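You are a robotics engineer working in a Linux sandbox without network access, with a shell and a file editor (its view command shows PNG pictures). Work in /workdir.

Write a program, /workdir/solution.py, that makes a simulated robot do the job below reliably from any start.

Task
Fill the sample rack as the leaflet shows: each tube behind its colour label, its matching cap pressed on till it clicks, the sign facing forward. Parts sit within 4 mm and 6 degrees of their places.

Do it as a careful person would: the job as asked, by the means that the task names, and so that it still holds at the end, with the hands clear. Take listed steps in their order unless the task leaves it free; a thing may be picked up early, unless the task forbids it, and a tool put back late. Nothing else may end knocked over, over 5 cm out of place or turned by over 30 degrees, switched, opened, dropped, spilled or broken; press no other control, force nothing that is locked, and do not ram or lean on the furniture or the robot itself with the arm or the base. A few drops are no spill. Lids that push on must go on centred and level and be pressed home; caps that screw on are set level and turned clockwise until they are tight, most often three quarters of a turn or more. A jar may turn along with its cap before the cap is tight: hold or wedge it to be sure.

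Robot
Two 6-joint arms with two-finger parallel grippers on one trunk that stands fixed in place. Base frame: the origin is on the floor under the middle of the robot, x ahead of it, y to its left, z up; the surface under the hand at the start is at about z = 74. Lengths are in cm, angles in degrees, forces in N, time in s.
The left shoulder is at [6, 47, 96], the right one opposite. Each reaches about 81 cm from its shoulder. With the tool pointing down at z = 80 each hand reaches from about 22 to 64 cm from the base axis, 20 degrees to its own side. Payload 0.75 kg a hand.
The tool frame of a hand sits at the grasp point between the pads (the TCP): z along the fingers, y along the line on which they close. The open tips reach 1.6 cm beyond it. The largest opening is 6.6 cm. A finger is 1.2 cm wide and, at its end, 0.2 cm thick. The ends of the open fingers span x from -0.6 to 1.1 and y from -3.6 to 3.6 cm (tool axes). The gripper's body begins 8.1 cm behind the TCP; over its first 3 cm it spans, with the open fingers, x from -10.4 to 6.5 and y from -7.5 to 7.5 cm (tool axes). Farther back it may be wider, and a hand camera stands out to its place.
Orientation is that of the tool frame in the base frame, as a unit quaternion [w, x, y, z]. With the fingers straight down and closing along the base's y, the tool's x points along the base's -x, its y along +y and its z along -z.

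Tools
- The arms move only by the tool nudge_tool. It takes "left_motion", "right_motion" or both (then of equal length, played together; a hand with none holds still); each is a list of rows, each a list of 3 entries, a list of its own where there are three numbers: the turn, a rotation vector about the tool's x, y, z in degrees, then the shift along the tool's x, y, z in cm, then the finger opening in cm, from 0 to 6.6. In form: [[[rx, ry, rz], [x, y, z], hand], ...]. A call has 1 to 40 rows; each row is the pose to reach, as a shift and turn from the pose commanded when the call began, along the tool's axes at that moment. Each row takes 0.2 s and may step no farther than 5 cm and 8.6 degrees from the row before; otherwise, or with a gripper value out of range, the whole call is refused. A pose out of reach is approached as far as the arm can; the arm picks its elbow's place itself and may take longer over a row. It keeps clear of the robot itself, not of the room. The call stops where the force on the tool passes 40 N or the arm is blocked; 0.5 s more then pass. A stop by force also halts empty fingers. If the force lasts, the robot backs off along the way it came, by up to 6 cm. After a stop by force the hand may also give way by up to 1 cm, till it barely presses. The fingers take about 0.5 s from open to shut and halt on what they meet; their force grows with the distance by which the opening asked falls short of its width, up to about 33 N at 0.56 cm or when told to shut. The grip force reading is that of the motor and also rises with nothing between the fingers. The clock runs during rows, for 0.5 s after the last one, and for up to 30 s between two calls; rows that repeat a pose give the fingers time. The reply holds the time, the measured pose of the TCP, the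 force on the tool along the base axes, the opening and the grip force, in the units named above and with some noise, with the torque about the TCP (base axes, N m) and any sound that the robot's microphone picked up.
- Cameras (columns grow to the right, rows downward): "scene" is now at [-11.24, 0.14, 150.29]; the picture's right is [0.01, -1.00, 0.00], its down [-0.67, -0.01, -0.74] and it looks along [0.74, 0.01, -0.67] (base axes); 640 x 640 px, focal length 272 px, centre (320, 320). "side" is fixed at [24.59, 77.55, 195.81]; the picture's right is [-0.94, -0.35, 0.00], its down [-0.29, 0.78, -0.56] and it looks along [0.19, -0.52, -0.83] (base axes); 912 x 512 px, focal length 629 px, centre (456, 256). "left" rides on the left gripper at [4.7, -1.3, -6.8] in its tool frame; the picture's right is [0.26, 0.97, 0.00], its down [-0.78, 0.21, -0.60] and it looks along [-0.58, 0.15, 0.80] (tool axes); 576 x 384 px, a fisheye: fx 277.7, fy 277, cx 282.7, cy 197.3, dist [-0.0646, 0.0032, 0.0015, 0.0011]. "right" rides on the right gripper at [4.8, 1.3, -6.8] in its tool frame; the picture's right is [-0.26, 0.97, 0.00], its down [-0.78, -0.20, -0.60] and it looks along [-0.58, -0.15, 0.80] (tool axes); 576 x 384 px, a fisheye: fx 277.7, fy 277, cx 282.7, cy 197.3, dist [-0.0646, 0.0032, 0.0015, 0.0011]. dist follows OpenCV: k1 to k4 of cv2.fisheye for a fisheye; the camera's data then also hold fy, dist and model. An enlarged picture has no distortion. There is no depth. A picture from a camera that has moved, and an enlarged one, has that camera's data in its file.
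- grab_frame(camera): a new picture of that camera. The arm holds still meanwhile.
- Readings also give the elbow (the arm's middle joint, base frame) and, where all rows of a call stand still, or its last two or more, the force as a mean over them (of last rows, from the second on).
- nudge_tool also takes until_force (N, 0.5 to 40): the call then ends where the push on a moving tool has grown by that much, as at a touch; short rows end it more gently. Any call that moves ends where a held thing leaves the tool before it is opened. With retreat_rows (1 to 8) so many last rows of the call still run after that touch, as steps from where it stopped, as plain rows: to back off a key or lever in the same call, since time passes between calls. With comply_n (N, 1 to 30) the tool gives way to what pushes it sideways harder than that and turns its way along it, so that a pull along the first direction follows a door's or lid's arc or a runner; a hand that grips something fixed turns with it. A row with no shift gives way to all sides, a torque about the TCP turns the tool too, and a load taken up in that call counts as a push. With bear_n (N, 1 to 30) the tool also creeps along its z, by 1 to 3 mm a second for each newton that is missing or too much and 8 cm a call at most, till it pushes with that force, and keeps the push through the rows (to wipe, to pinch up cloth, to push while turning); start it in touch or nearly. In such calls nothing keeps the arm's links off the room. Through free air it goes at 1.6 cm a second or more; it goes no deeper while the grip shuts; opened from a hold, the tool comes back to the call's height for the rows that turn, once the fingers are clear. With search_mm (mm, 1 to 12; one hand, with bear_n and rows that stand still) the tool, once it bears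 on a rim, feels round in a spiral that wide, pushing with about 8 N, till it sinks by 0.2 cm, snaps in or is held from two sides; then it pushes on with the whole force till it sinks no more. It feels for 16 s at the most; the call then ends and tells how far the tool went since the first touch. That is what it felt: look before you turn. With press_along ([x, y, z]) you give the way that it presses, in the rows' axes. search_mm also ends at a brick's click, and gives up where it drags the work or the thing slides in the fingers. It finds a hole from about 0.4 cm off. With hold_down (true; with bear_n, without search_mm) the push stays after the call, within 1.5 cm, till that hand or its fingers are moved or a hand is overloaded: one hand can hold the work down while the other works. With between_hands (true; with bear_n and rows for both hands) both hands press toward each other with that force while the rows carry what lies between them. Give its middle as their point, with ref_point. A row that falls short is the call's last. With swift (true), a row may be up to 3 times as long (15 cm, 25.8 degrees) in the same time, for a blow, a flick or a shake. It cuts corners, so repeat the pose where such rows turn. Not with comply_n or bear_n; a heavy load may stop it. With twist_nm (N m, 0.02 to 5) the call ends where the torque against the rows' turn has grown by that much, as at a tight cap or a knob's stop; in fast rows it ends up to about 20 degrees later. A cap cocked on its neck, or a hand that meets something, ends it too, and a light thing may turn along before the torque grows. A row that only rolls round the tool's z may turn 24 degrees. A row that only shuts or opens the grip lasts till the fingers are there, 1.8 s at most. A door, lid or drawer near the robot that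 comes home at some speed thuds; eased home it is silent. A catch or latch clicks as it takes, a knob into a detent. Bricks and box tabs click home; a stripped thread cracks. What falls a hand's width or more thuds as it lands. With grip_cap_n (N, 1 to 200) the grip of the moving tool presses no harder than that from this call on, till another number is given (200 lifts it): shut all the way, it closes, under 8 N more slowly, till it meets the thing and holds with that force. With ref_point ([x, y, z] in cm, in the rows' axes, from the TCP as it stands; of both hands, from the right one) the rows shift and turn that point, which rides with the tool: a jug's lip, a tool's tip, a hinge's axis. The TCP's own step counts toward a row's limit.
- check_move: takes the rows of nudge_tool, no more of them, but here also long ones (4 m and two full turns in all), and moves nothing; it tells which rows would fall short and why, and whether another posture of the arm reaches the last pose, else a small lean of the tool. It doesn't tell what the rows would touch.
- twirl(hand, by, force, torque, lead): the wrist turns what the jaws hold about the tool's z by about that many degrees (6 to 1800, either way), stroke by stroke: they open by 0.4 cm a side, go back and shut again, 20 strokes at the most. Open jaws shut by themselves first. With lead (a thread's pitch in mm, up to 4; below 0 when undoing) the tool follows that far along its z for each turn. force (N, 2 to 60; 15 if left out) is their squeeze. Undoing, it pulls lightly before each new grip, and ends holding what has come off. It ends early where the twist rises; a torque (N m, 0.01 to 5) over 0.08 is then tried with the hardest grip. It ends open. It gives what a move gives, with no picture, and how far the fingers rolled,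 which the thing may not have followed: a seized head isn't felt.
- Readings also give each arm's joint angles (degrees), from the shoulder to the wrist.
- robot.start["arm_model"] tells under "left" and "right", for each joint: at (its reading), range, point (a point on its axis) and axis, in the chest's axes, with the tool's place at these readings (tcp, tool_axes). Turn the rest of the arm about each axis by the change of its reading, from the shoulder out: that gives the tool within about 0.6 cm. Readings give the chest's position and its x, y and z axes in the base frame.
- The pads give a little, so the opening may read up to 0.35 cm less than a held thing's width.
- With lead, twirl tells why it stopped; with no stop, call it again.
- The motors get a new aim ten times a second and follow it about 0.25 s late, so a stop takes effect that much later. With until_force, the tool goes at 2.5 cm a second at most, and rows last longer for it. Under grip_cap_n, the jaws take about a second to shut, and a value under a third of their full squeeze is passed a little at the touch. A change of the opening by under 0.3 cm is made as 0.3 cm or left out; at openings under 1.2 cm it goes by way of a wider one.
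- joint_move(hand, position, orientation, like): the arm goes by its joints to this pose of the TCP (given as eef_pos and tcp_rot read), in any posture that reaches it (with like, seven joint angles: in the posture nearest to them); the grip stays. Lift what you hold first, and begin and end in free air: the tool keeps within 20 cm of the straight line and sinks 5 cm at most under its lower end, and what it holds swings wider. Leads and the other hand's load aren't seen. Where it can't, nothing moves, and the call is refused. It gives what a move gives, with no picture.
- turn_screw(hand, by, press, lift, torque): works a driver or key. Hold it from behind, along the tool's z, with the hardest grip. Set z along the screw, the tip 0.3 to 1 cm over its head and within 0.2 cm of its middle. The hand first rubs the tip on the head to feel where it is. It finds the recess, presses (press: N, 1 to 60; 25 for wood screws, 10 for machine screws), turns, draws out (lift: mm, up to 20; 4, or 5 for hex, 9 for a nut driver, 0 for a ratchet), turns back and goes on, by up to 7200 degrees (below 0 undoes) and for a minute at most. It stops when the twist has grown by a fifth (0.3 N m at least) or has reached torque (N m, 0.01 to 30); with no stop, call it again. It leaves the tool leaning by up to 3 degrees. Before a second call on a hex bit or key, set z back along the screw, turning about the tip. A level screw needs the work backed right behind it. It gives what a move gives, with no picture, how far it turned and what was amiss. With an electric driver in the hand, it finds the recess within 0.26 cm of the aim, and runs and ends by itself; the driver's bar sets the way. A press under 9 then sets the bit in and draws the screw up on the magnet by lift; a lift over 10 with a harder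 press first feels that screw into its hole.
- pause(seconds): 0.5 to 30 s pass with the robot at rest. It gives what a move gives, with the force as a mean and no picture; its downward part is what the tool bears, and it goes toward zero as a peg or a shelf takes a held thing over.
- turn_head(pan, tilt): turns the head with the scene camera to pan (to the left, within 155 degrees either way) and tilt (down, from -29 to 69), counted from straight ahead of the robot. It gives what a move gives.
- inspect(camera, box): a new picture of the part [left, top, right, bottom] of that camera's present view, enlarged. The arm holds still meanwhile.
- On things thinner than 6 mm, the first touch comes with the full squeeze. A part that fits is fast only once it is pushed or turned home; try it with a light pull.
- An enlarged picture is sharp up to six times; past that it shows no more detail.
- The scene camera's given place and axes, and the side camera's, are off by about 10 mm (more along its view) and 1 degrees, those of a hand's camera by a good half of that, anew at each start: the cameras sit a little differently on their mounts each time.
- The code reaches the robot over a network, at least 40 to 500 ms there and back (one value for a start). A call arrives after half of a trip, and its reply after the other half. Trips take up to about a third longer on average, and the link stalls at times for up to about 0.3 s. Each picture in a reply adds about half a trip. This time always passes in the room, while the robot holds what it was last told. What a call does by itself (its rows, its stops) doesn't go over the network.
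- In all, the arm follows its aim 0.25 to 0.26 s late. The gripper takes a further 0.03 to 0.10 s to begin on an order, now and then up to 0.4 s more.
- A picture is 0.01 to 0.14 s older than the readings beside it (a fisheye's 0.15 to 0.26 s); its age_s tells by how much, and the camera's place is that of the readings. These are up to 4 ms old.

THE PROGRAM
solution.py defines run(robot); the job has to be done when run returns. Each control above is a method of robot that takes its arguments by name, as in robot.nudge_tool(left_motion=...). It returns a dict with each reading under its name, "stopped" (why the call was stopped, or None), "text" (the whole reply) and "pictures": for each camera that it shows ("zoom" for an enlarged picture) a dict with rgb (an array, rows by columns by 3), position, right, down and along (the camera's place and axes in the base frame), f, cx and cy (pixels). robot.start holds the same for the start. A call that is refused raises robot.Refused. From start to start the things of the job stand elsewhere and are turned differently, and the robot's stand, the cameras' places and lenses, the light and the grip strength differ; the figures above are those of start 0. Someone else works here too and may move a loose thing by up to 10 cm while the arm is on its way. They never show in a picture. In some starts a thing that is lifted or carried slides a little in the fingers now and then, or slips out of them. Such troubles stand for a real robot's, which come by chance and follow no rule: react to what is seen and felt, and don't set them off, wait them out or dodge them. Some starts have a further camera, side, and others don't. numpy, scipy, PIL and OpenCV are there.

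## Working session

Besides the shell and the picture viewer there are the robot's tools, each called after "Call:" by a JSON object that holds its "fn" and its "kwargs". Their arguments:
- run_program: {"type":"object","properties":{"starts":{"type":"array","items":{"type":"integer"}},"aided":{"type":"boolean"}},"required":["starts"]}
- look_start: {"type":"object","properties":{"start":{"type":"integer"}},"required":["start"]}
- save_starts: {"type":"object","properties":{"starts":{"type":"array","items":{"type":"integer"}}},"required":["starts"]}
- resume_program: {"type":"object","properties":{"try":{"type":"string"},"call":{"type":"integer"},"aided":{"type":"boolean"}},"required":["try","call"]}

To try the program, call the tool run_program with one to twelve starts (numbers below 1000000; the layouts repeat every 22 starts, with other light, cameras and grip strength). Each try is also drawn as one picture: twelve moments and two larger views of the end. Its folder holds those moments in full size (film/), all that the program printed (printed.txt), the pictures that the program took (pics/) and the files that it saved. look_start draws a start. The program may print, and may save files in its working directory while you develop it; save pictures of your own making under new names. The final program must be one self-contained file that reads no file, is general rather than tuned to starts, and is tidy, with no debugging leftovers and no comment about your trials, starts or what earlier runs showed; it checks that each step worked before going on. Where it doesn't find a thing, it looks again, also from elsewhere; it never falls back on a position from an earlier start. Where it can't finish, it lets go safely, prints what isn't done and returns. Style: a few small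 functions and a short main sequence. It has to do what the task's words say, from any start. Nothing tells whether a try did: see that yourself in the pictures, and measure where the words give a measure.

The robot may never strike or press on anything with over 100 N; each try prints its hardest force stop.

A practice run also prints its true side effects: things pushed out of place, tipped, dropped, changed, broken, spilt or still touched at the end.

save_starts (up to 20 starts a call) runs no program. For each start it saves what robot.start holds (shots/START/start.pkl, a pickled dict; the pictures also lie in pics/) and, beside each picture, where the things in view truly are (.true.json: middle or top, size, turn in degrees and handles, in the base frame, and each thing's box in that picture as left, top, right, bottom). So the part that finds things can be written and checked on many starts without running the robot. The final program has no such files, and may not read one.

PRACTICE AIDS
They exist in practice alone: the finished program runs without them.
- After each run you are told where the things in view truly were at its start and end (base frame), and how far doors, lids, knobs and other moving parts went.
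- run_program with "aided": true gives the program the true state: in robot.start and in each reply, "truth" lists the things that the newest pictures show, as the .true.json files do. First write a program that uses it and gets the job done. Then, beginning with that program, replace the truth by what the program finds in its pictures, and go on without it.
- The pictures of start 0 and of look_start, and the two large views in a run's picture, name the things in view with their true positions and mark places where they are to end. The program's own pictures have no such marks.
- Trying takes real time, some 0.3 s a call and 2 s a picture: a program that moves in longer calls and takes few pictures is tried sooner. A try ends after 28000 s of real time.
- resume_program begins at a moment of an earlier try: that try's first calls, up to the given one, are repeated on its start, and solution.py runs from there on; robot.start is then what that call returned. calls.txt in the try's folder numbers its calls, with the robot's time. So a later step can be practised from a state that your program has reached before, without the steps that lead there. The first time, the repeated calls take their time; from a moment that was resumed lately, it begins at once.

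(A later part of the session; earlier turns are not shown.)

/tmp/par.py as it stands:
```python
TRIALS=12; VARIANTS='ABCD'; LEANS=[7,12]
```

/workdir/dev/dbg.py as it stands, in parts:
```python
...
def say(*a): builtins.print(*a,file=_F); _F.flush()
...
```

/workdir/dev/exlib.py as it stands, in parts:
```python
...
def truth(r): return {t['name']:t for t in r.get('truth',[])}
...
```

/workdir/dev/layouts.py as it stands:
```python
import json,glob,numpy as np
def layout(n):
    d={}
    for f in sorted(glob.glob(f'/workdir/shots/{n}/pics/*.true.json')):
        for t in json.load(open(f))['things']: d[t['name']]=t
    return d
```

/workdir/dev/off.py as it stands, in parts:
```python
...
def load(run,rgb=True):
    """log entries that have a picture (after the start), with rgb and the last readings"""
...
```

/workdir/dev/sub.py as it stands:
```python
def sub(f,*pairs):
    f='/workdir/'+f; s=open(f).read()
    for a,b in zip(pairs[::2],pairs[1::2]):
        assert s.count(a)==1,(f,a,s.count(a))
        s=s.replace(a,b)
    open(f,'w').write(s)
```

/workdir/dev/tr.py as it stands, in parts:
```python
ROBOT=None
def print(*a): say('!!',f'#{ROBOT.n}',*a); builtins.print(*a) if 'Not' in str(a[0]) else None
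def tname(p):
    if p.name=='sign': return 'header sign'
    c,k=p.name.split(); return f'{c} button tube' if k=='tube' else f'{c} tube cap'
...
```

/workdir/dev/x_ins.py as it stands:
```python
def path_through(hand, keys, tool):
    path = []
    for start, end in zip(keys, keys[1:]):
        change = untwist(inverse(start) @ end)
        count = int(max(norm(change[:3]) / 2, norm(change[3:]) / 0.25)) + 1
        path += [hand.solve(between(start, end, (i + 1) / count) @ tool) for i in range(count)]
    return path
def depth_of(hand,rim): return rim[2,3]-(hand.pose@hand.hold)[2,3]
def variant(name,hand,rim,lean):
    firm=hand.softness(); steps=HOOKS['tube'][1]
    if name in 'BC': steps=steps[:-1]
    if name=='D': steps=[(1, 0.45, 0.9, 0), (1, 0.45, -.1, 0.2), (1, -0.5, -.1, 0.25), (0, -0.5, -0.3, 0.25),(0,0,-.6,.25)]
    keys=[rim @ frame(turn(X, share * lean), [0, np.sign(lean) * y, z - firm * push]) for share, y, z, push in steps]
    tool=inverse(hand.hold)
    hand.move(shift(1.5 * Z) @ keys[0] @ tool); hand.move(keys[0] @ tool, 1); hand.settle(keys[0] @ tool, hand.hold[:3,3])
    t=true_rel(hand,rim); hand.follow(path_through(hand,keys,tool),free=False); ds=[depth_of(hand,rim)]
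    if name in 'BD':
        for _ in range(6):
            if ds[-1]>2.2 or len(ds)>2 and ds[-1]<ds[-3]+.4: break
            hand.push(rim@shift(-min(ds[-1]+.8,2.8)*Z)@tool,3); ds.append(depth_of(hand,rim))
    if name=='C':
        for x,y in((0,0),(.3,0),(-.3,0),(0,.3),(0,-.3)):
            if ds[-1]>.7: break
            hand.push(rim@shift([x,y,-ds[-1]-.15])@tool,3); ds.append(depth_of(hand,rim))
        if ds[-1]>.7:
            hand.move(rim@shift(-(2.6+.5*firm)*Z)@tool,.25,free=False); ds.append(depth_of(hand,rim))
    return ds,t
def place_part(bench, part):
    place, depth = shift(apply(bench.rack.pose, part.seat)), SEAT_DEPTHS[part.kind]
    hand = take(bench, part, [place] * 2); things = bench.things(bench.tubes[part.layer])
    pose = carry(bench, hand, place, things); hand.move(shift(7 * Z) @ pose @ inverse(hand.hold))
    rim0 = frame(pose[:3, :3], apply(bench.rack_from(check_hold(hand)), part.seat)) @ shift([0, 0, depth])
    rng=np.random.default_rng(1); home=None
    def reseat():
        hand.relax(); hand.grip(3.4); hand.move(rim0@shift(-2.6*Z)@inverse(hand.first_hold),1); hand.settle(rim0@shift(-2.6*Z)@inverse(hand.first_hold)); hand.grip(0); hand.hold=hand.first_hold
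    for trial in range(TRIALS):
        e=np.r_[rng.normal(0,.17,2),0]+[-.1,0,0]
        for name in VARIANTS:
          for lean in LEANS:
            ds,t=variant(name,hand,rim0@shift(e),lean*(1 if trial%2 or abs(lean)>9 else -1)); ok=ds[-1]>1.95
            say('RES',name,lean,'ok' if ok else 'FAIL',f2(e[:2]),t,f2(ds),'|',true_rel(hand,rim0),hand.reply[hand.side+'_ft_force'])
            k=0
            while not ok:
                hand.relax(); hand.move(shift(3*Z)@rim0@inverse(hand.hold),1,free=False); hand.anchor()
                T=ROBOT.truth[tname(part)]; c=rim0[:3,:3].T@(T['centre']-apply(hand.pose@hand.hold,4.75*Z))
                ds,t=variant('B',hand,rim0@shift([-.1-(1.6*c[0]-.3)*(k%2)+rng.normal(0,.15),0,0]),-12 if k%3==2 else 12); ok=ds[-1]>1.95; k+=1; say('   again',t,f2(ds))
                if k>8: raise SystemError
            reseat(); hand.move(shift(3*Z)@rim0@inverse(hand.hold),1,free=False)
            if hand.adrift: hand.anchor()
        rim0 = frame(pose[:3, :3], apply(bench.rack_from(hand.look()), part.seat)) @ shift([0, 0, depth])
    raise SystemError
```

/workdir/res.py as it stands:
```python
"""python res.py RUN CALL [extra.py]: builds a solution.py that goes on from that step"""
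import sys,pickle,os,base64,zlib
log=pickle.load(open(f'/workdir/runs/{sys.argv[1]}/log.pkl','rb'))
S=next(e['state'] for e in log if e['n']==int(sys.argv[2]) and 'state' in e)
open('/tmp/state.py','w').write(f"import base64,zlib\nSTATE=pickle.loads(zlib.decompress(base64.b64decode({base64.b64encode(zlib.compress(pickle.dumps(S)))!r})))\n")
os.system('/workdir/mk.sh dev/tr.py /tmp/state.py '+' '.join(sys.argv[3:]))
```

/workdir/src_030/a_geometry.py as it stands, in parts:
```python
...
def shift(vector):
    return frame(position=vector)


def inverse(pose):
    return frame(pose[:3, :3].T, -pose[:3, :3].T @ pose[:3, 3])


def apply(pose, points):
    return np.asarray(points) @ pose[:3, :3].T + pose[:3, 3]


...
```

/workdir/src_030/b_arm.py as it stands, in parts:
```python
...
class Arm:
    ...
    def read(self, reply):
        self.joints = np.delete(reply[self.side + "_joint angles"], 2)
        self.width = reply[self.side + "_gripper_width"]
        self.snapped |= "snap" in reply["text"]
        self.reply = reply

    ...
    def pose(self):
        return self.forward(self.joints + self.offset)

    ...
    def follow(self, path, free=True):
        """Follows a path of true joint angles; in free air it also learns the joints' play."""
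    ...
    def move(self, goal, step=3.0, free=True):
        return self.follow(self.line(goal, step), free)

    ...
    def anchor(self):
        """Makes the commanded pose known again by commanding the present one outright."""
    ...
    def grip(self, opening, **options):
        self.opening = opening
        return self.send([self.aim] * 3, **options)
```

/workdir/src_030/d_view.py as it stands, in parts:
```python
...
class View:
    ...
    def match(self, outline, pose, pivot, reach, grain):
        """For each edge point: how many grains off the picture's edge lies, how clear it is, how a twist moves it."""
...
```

```bash
cd /workdir && grep 'RES\|again\|^!!' runs/032_start34/out.txt | cut -c1-170 | head -70
```

```text
RES A 7 ok [-0.04 0.14] true [-0.16 -0.22 3.28] tilt 7 [2.59] | true [0.19 0.01 -0.05] tilt 1 [4.5, -9.4, 12.4]
RES A 12 ok [-0.04 0.14] true [-0.08 0.63 2.56] tilt 12 [2.18] | true [0.43 -0.07 0.05] tilt 4 [7.4, -15.5, 16.4]
RES B 7 ok [-0.04 0.14] true [-0.03 -0.25 3.59] tilt 8 [0.69 1.69 2.12 2.72] | true [0.13 0.06 -0.05] tilt 0 [3.1, -7.8, 9.6]
RES B 12 ok [-0.04 0.14] true [-0.16 0.70 3.05] tilt 12 [1.73 2.41] | true [-0.06 0.03 0.05] tilt 1 [13.0, -24.3, -0.7]
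RES C 7 ok [-0.04 0.14] true [-0.02 -0.24 3.18] tilt 8 [0.66 0.82 2.48] | true [0.17 0.02 0.05] tilt 2 [7.9, -15.7, 14.2]
RES C 12 ok [-0.04 0.14] true [-0.23 0.78 2.66] tilt 12 [1.48 2.19] | true [0.28 -0.06 0.05] tilt 3 [7.5, -16.1, 15.5]
RES D 7 ok [-0.04 0.14] true [-0.09 -0.31 3.09] tilt 7 [0.82 1.33 1.97 2.17 2.11] | true [0.19 0.04 -0.05] tilt 1 [5.8, -10.4, 13.9]
RES D 12 ok [-0.04 0.14] true [-0.19 0.75 3.15] tilt 12 [1.10 1.36 1.97 1.97 1.97] | true [-0.00 0.04 -0.05] tilt 0 [3.8, -11.0, 6.3]
RES A 7 ok [-0.04 -0.22] true [-0.22 0.34 3.18] tilt 8 [2.32] | true [0.25 -0.05 0.05] tilt 2 [7.3, -15.1, 15.3]
RES A 12 ok [-0.04 -0.22] true [-0.33 0.41 2.95] tilt 11 [2.31] | true [0.18 -0.10 0.05] tilt 2 [7.3, -14.4, 15.5]
RES B 7 ok [-0.04 -0.22] true [-0.24 0.23 3.09] tilt 6 [1.55 1.87 2.35] | true [-0.02 -0.09 0.05] tilt 1 [-2.4, 10.2, -5.2]
RES B 12 ok [-0.04 -0.22] true [-0.25 0.35 3.25] tilt 13 [1.33 1.94 2.18 2.08] | true [0.04 -0.19 0.35] tilt 1 [-7.3, 18.2, -4.1]
RES C 7 ok [-0.04 -0.22] true [-0.30 0.30 2.59] tilt 6 [1.33 2.20] | true [0.19 -0.09 0.05] tilt 1 [6.0, -12.0, 15.9]
RES C 12 ok [-0.04 -0.22] true [-0.31 0.40 3.45] tilt 13 [1.25 2.57] | true [0.32 -0.11 0.05] tilt 4 [9.0, -15.0, 13.3]
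RES D 7 ok [-0.04 -0.22] true [-0.02 0.28 3.29] tilt 7 [1.39 1.59 2.56] | true [0.09 -0.09 0.05] tilt 0 [12.3, -20.7, 0.3]
RES D 12 FAIL [-0.04 -0.22] true [0.08 0.88 0.05] tilt 1 [0.46 0.46 0.48] | true [0.06 0.43 0.15] tilt 8 [-5.5, -4.4, 1.9]
   again true [-0.05 1.03 0.15] tilt 0 [-0.84 -0.88 -0.91]
   again true [0.09 0.86 0.15] tilt 0 [-0.94 -0.92 -0.90]
   again true [-0.05 -0.92 0.15] tilt 1 [-0.89 -0.95 -0.85]
   again true [-0.04 1.05 0.15] tilt 0 [-0.93 -0.96 -0.92]
   again true [0.03 1.11 0.15] tilt 0 [-0.94 -0.87 -0.91]
   again true [0.05 -1.00 0.15] tilt 0 [-0.85 -0.97 -0.91]
   again true [0.06 1.10 0.05] tilt 0 [-0.85 -0.97 -0.93]
   again true [0.03 0.95 0.15] tilt 2 [-0.94 -0.88 -0.87]
   again true [0.06 -0.89 0.16] tilt 1 [-0.99 -0.83 -0.89]
```

```bash
cd /workdir && cat > q21.py <<'E'
exec(open('dev/off.py').read())
log=pickle.load(open('runs/032_start34/log.pkl','rb')); known=('time_s','left_','right_','chest','head','left joints','right joints','stops so')
R=[(e['n'],e['left_eef_pos'],e['left_gripper_width'],e['left_grip_force'],e['left_ft_force'],[(t['centre'],t.get('tilt')) for t in e['truth'] if t['name']=='orange button tube'],' | '.join(l for l in e['text'].split('\n') if not l.startswith(known))[:150]) for e in log if 'left_eef_pos' in e]
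i=next(i for i,r in enumerate(R) if i>30 and r[1][2]>89 and r[5] and r[5][0][0][2]<83.5)
for r in R[i-9:i+5]: print(*r)
E
python q21.py
```

```text
277 [36.19, -7.98, 89.31] 2.55 24.2 [-0.4, 3.2, -6.5] [([37.0, -6.7, 86.1], 7)] 
278 [36.23, -8.04, 89.46] 2.55 23.5 [0.0, -0.6, -5.8] [([37.0, -6.7, 86.2], 7)] 
279 [36.66, -7.56, 87.46] 2.55 24.1 [12.9, -26.6, -0.3] [([37.1, -6.6, 84.2], 0)] 
280 [36.64, -7.58, 87.28] 2.55 24.6 [8.7, -15.0, -1.0] [([37.1, -6.6, 83.9], 0)] 
281 [36.66, -7.57, 86.37] 2.55 24.6 [12.3, -20.7, 0.3] [([37.2, -6.6, 83.0], 0)] 
282 [36.65, -7.53, 86.34] 2.55 23.9 [-3.3, 6.2, -4.0] [([37.1, -6.5, 83.0], 0)] 
283 [36.66, -7.54, 86.38] 3.43 0.0 [-1.9, 3.0, -2.2] [([37.1, -6.6, 83.0], 0)] 
284 [36.76, -7.49, 86.35] 3.43 0.1 [0.1, -4.1, 3.0] [([37.1, -6.6, 83.0], 0)] 
285 [36.85, -7.43, 86.41] 2.55 24.2 [-8.7, 17.1, -0.3] [([37.3, -6.4, 83.0], 1)] 
286 [36.82, -7.32, 91.35] 0.0 16.8 [8.1, -14.2, 3.5] [([37.2, -6.5, 83.0], 0)] stopped in row 8 (left hand): the held thing left the tool; the commanded pose is now the measured one
287 [36.82, -7.31, 91.33] 0.0 17.1 [4.8, -9.3, 1.0] [([37.2, -6.5, 83.0], 0)] 
288 [35.77, -8.37, 91.14] 0.0 16.5 [-4.1, 11.7, -0.3] [([37.2, -6.5, 83.0], 0)] 
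289 [35.84, -8.56, 89.68] 0.0 16.5 [7.7, -19.1, 10.3] [([37.2, -6.6, 83.0], 1)] 
290 [35.74, -8.6, 89.98] 0.0 16.2 [-8.9, 19.0, -1.1] [([37.2, -6.5, 83.0], 0)] 
```

```bash
cd /workdir && python - <<'E'
import sys; sys.path.insert(0,'dev')
from sub import sub
sub('dev/x_ins.py',"""            reseat(); hand.move(shift(3*Z)@rim0@inverse(hand.hold),1,free=False)
            if hand.adrift: hand.anchor()
""","""            while True:
                reseat(); hand.move(shift(3*Z)@rim0@inverse(hand.hold),1,free=False); st=hand.reply['stopped']
                if hand.adrift: hand.anchor()
                c=ROBOT.truth[tname(part)]['centre']; slid=apply(hand.pose@hand.hold,4.75*Z)[2]-c[2]
                if hand.width>2 and slid<.5: break
                say('SLIP',ROBOT.n,hand.width,st,slid,c)
                if hand.width<2: hand.grip(5.4)
                else: hand.hold=hand.hold@shift(-slid*Z); variant('B',hand,rim0,12)
""")
E
echo "TRIALS=24; VARIANTS='ABCD'; LEANS=[7,12]" > /tmp/par.py; python res.py 030_start34 301 dev/x_ins.py /tmp/par.py
```

```text
(no output)
```

Call:
{"fn": "resume_program", "kwargs": {"try": "030_start34", "call": 301, "aided": true}}

```text
start 34: the program ran to its end; ended at 2424 s after 1249 calls; force stops 0; side effects: bt orange is still touched; picture: runs/033_start34/film.png
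truly, at the start (base frame, cm): sample rack middle [58.6, -10.9, 79.9], turned -90.0 degrees; black button tube middle [40.2, 22.6, 78.8], turned -100.0 degrees; red button tube middle [43.1, -24.6, 78.8], turned -67.0 degrees; blue button tube middle [62.1, 12.1, 78.8], turned -111.0 degrees; yellow button tube middle [61.0, -41.5, 78.8], turned -122.0 degrees; green button tube middle [59.8, 20.3, 78.8], turned -96.0 degrees; pink button tube middle [54.1, -52.7, 78.8], turned -63.0 degrees; orange button tube middle [53.4, 9.8, 78.8], turned -111.0 degrees; purple button tube middle [64.3, -32.0, 78.8], turned -56.0 degrees; header sign middle [72.8, 17.9, 79.2], turned -129.0 degrees; black tube cap middle [32.8, -25.1, 75.0], turned 143.0 degrees; red tube cap middle [51.6, 26.5, 75.0], turned -4.0 degrees; blue tube cap middle [33.9, -38.3, 75.0], turned 146.0 degrees; yellow tube cap middle [47.2, 4.5, 75.0], turned -56.0 degrees; green tube cap middle [40.6, -30.2, 75.0], turned 57.0 degrees; pink tube cap middle [38.9, 8.5, 75.0], turned -179.0 degrees
truly, at the end (base frame, cm): sample rack middle [35.3, -1.7, 79.9], turned -90.0 degrees; black button tube middle [40.2, 22.6, 78.8], turned -100.0 degrees; red button tube middle [40.6, -49.9, 78.8], turned -88.0 degrees; blue button tube middle [62.1, 12.1, 78.8], turned -111.0 degrees; yellow button tube middle [61.0, -41.5, 78.8], turned -122.0 degrees; green button tube middle [37.2, 6.5, 83.0], turned -77.0 degrees; pink button tube middle [37.2, 0.0, 83.0], turned -28.0 degrees; orange button tube middle [37.3, -6.6, 83.0], turned -119.0 degrees; purple button tube middle [64.3, -32.0, 78.8], turned -56.0 degrees; header sign middle [72.8, 17.9, 79.2], turned -129.0 degrees; black tube cap middle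 [32.8, -25.1, 75.0], turned 143.0 degrees; red tube cap middle [51.6, 26.5, 75.0], turned -4.0 degrees; blue tube cap middle [33.9, -38.3, 75.0], turned 146.0 degrees; yellow tube cap middle [30.0, 27.7, 75.0], turned -126.0 degrees; green tube cap middle [40.6, -30.2, 75.0], turned 57.0 degrees; pink tube cap middle [49.9, 41.5, 75.0], turned -128.0 degrees
CRASH
```

```bash
cd /workdir && cat > insr.py <<'E'
import sys,re,collections,numpy as np
D=collections.defaultdict(list)
for f in sys.argv[1:]:
  for l in open(f'runs/{f}/out.txt'):
    m=re.match(r'RES (\w) (-?\d+) (\w+) \[(.*?)\] true \[(.*?)\] tilt (\d+) \[(.*?)\] \| true \[(.*?)\] tilt (\d+)',l)
    if m: D[m[1],m[2]].append((m[3]=='ok',int(m[9]),float(m[8].split()[2]),float(m[7].split()[-1])))
    if 'FAIL' in l or 'again' in l or 'SLIP' in l or '!!' in l: print(l.strip()[:150])
for k,v in sorted(D.items()):
    A=np.array(v,float); print(k,len(v),'ok',A[:,0].sum(),'tilt mean %.1f max %d'%(A[:,1].mean(),A[:,1].max()),'z max ok %.2f'%A[A[:,0]>0,2].max())
E
python insr.py 033_start34
```

```text
RES B 12 FAIL [-0.04 0.14] true [0.34 0.15 4.55] tilt 10 [0.66 0.67 0.61] | true [0.41 -0.01 2.55] tilt 2 [-12.8, 20.2, 0.1]
again true [0.15 0.18 4.06] tilt 11 [1.65 2.17 2.77]
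SLIP 120 2.55 None 1.0728322514985251 [37.2, -6.6, 87.2]
RES D 7 FAIL [-0.04 0.14] true [0.34 -0.18 3.98] tilt 8 [0.21 0.31 0.33] | true [0.61 -0.01 2.55] tilt 1 [-7.0, 15.5, 8.0]
again true [-0.10 0.35 3.46] tilt 12 [1.86 2.57]
SLIP 180 2.55 None 1.1615813224766782 [36.9, -6.5, 86.4]
SLIP 284 2.55 None 1.8300517992591523 [37.0, -6.5, 86.0]
RES D 7 FAIL [0.05 0.08] true [0.15 0.41 3.89] tilt 6 [0.28 0.34 0.28] | true [0.24 0.08 2.55] tilt 1 [-3.3, 6.6, 6.1]
again true [-0.40 0.67 2.96] tilt 12 [1.81 2.34]
SLIP 368 2.55 None 1.3916830552089294 [37.0, -6.6, 86.4]
RES A 7 FAIL [0.00 0.01] true [-0.12 -0.42 2.98] tilt 8 [-0.18] | true [0.97 -0.08 2.66] tilt 4 [-3.8, 8.2, 22.1]
again true [-0.48 0.67 2.76] tilt 13 [-0.49 -0.46 -0.46]
again true [-0.57 0.60 2.76] tilt 13 [1.66 2.03 1.92]
again true [-0.15 -0.50 2.85] tilt 12 [0.87 1.72 2.06 2.09]
RES B 7 FAIL [0.00 0.01] true [-0.22 -0.39 3.09] tilt 6 [0.12 -0.01 0.05] | true [0.29 0.03 2.55] tilt 1 [1.2, -4.9, 18.3]
again true [-0.32 0.44 3.36] tilt 12 [1.80 2.48]
RES B 7 FAIL [-0.15 0.22] true [0.00 0.76 3.98] tilt 8 [0.04 0.11 0.12] | true [-0.17 0.04 2.45] tilt 7 [-4.3, 7.3, 4.8]
again true [0.05 0.48 3.26] tilt 14 [0.16 0.08 0.21]
again true [-1.18 0.31 3.44] tilt 14 [0.12 0.11 0.09]
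again true [-0.28 -0.22 3.86] tilt 12 [1.01 1.77 2.39]
RES C 12 FAIL [-0.15 0.22] true [-0.24 0.85 2.65] tilt 12 [1.66 1.63] | true [0.08 -0.01 0.05] tilt 1 [9.3, -18.1, 8.2]
again true [-0.34 0.66 2.56] tilt 12 [1.63 1.64 1.64]
again true [-0.70 0.76 2.66] tilt 12 [1.50 1.55 1.63]
again true [-0.02 -0.65 2.65] tilt 12 [-0.85 -0.78 -0.72]
again true [-0.66 0.65 2.65] tilt 10 [1.61 1.66 1.76]
again true [-0.12 0.84 2.65] tilt 12 [1.51 1.75 1.76]
again true [-0.78 -0.52 2.76] tilt 12 [-0.72 -0.72 -0.72]
again true [-0.51 0.66 2.75] tilt 12 [-0.66 -0.69 -0.73]
again true [-0.34 0.80 2.56] tilt 14 [1.42 1.87 1.86 1.80]
again true [-0.23 -0.43 2.56] tilt 12 [0.51 1.44 1.84 1.87 1.91]
('A', '12') 8 ok 8.0 tilt mean 2.6 max 4 z max ok 0.05
('A', '7') 8 ok 7.0 tilt mean 2.0 max 4 z max ok 0.05
('B', '12') 8 ok 7.0 tilt mean 1.0 max 3 z max ok 0.55
('B', '7') 8 ok 6.0 tilt mean 1.6 max 7 z max ok 0.45
('C', '12') 8 ok 7.0 tilt mean 1.8 max 3 z max ok 0.05
('C', '7') 8 ok 8.0 tilt mean 1.1 max 2 z max ok 0.05
('D', '12') 7 ok 7.0 tilt mean 1.0 max 2 z max ok 0.55
('D', '7') 7 ok 5.0 tilt mean 1.6 max 2 z max ok 0.25
```

```bash
cd /workdir && python - <<'E'
import sys; sys.path.insert(0,'dev')
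from sub import sub
sub('dev/x_ins.py',"""                if hand.width>2 and slid<.5: break
""","""                if hand.width>2 and slid<.7:
                    hand.hold=hand.hold@shift(-(slid-slid0)*Z); break
""","rng=np.random.default_rng(1); home=None","rng=np.random.default_rng(2); slid0=apply(hand.pose@hand.hold,4.75*Z)[2]-ROBOT.truth[tname(part)]['centre'][2]",
"ok=ds[-1]>1.95\n            say","ok=ROBOT.truth[tname(part)]['centre'][2]<83.9\n            say",
"""ds,t=variant('B',hand,rim0@shift([-.1-(1.6*c[0]-.3)*(k%2)+rng.normal(0,.15),0,0]),-12 if k%3==2 else 12); ok=ds[-1]>1.95;""",
"""ds,t=variant('C',hand,rim0@shift([-.1-(1.6*c[0]-.3)*(k%2)+rng.normal(0,.15),0,0]),-12); ok=ROBOT.truth[tname(part)]['centre'][2]<83.9;""",
"variant('B',hand,rim0,12)","variant('C',hand,rim0,-12)",
"if name in 'BC'","if name in 'BCE'",
"""    return ds,t
""","""    if name=='E':
        for x in(0,.45,-.45,.45):
            if ds[-1]>.7: break
            z=-ds[-1]-.25*firm
            hand.follow(path_through(hand,[hand.pose@hand.hold]+[rim@shift([x,y,z]) for y in(.3,-.3,0)],tool),free=False); ds.append(depth_of(hand,rim))
        if ds[-1]>.7:
            hand.move(rim@shift(-(2.6+.5*firm)*Z)@tool,.25,free=False); ds.append(depth_of(hand,rim))
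    return ds,t
""","lean*(1 if trial%2 or abs(lean)>9 else -1)","lean","rng.normal(0,.17,2)","rng.normal(0,.22,2)")
E
echo "TRIALS=25; VARIANTS='ACE'; LEANS=[-7,-11]" > /tmp/par.py; python res.py 030_start34 301 dev/x_ins.py /tmp/par.py
```

```text
(no output)
```

Call:
{"fn": "resume_program", "kwargs": {"try": "030_start34", "call": 301, "aided": true}}

```text
start 34: the program ran to its end; ended at 1806 s after 832 calls; force stops 0; side effects: bt orange is still touched; bt orange does not stay where it was left; picture: runs/034_start34/film.png
truly, at the start (base frame, cm): sample rack middle [58.6, -10.9, 79.9], turned -90.0 degrees; black button tube middle [40.2, 22.6, 78.8], turned -100.0 degrees; red button tube middle [43.1, -24.6, 78.8], turned -67.0 degrees; blue button tube middle [62.1, 12.1, 78.8], turned -111.0 degrees; yellow button tube middle [61.0, -41.5, 78.8], turned -122.0 degrees; green button tube middle [59.8, 20.3, 78.8], turned -96.0 degrees; pink button tube middle [54.1, -52.7, 78.8], turned -63.0 degrees; orange button tube middle [53.4, 9.8, 78.8], turned -111.0 degrees; purple button tube middle [64.3, -32.0, 78.8], turned -56.0 degrees; header sign middle [72.8, 17.9, 79.2], turned -129.0 degrees; black tube cap middle [32.8, -25.1, 75.0], turned 143.0 degrees; red tube cap middle [51.6, 26.5, 75.0], turned -4.0 degrees; blue tube cap middle [33.9, -38.3, 75.0], turned 146.0 degrees; yellow tube cap middle [47.2, 4.5, 75.0], turned -56.0 degrees; green tube cap middle [40.6, -30.2, 75.0], turned 57.0 degrees; pink tube cap middle [38.9, 8.5, 75.0], turned -179.0 degrees
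truly, at the end (base frame, cm): sample rack middle [35.3, -1.6, 79.9], turned -90.0 degrees; black button tube middle [40.2, 22.6, 78.8], turned -100.0 degrees; red button tube middle [40.6, -49.9, 78.8], turned -88.0 degrees; blue button tube middle [62.1, 12.1, 78.8], turned -111.0 degrees; yellow button tube middle [61.0, -41.5, 78.8], turned -122.0 degrees; green button tube middle [37.2, 6.5, 83.0], turned -77.0 degrees; pink button tube middle [37.2, 0.1, 83.0], turned -28.0 degrees; orange button tube middle [36.1, -5.6, 83.5], turned -126.0 degrees; purple button tube middle [64.3, -32.0, 78.8], turned -56.0 degrees; header sign middle [72.8, 17.9, 79.2], turned -129.0 degrees; black tube cap middle [32.8, -25.1, 75.0], turned 143.0 degrees; red tube cap middle [51.6, 26.5, 75.0], turned -4.0 degrees; blue tube cap middle [33.9, -38.3, 75.0], turned 146.0 degrees; yellow tube cap middle [30.0, 27.7, 75.0], turned -126.0 degrees; green tube cap middle [40.6, -30.2, 75.0], turned 57.0 degrees; pink tube cap middle [49.9, 41.5, 75.0], turned -128.0 degrees
CRASH
```

```bash
cd /workdir && python insr.py 034_start34 | cut -c1-140
```

```text
RES A -7 FAIL [0.02 -0.13] true [-0.11 -0.44 3.28] tilt 7 [0.09] | true [0.90 -0.15 2.36] tilt 12 [4.0, -1.6, 21.6]
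again true [-0.65 -0.37 3.55] tilt 21 [-0.14 -0.12 -0.08 -0.07 -0.12 -0.10]
again true [-0.51 -0.24 3.35] tilt 21 [-0.08 -0.06 -0.00 0.00 -0.09 -0.03]
again true [-0.72 -0.14 3.15] tilt 22 [-0.06 -0.05 -0.04 -0.07 -0.02 -0.13]
again true [-0.14 -0.36 3.55] tilt 23 [0.05 -0.01 0.14 0.14 0.07 -0.01]
again true [-0.86 -0.28 3.35] tilt 25 [0.04 0.07 0.01 0.07 -0.01 -0.01]
again true [-0.08 -0.29 3.55] tilt 27 [0.17 0.16 0.22 0.21 0.23 0.10]
again true [-1.08 -0.34 3.65] tilt 28 [0.02 0.11 0.19 0.21 0.13 0.26]
again true [0.00 -0.37 3.75] tilt 32 [0.30 0.35 0.46 0.43 0.52 0.52]
again true [-0.85 -0.30 3.75] tilt 37 [0.59 0.59 0.70 3.08]
('A', '-11') 8 ok 8.0 tilt mean 2.2 max 3 z max ok 0.05
('A', '-7') 9 ok 8.0 tilt mean 3.3 max 12 z max ok 0.05
('C', '-11') 8 ok 8.0 tilt mean 1.4 max 3 z max ok 0.05
('C', '-7') 8 ok 8.0 tilt mean 1.5 max 3 z max ok 0.05
('E', '-11') 8 ok 8.0 tilt mean 2.0 max 5 z max ok 0.05
('E', '-7') 8 ok 8.0 tilt mean 1.6 max 3 z max ok 0.05
```

```bash
cd /workdir && sed -i 's/default_rng(2)/default_rng(3)/' dev/x_ins.py; echo "TRIALS=36; VARIANTS='CE'; LEANS=[-7,-7,-11]" > /tmp/par.py; python res.py 030_start34 301 dev/x_ins.py /tmp/par.py
```

```text
(no output)
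```

Call:
{"fn": "resume_program", "kwargs": {"try": "030_start34", "call": 301, "aided": true}}

```text
start 34: the simulator could not run this start; take another
```

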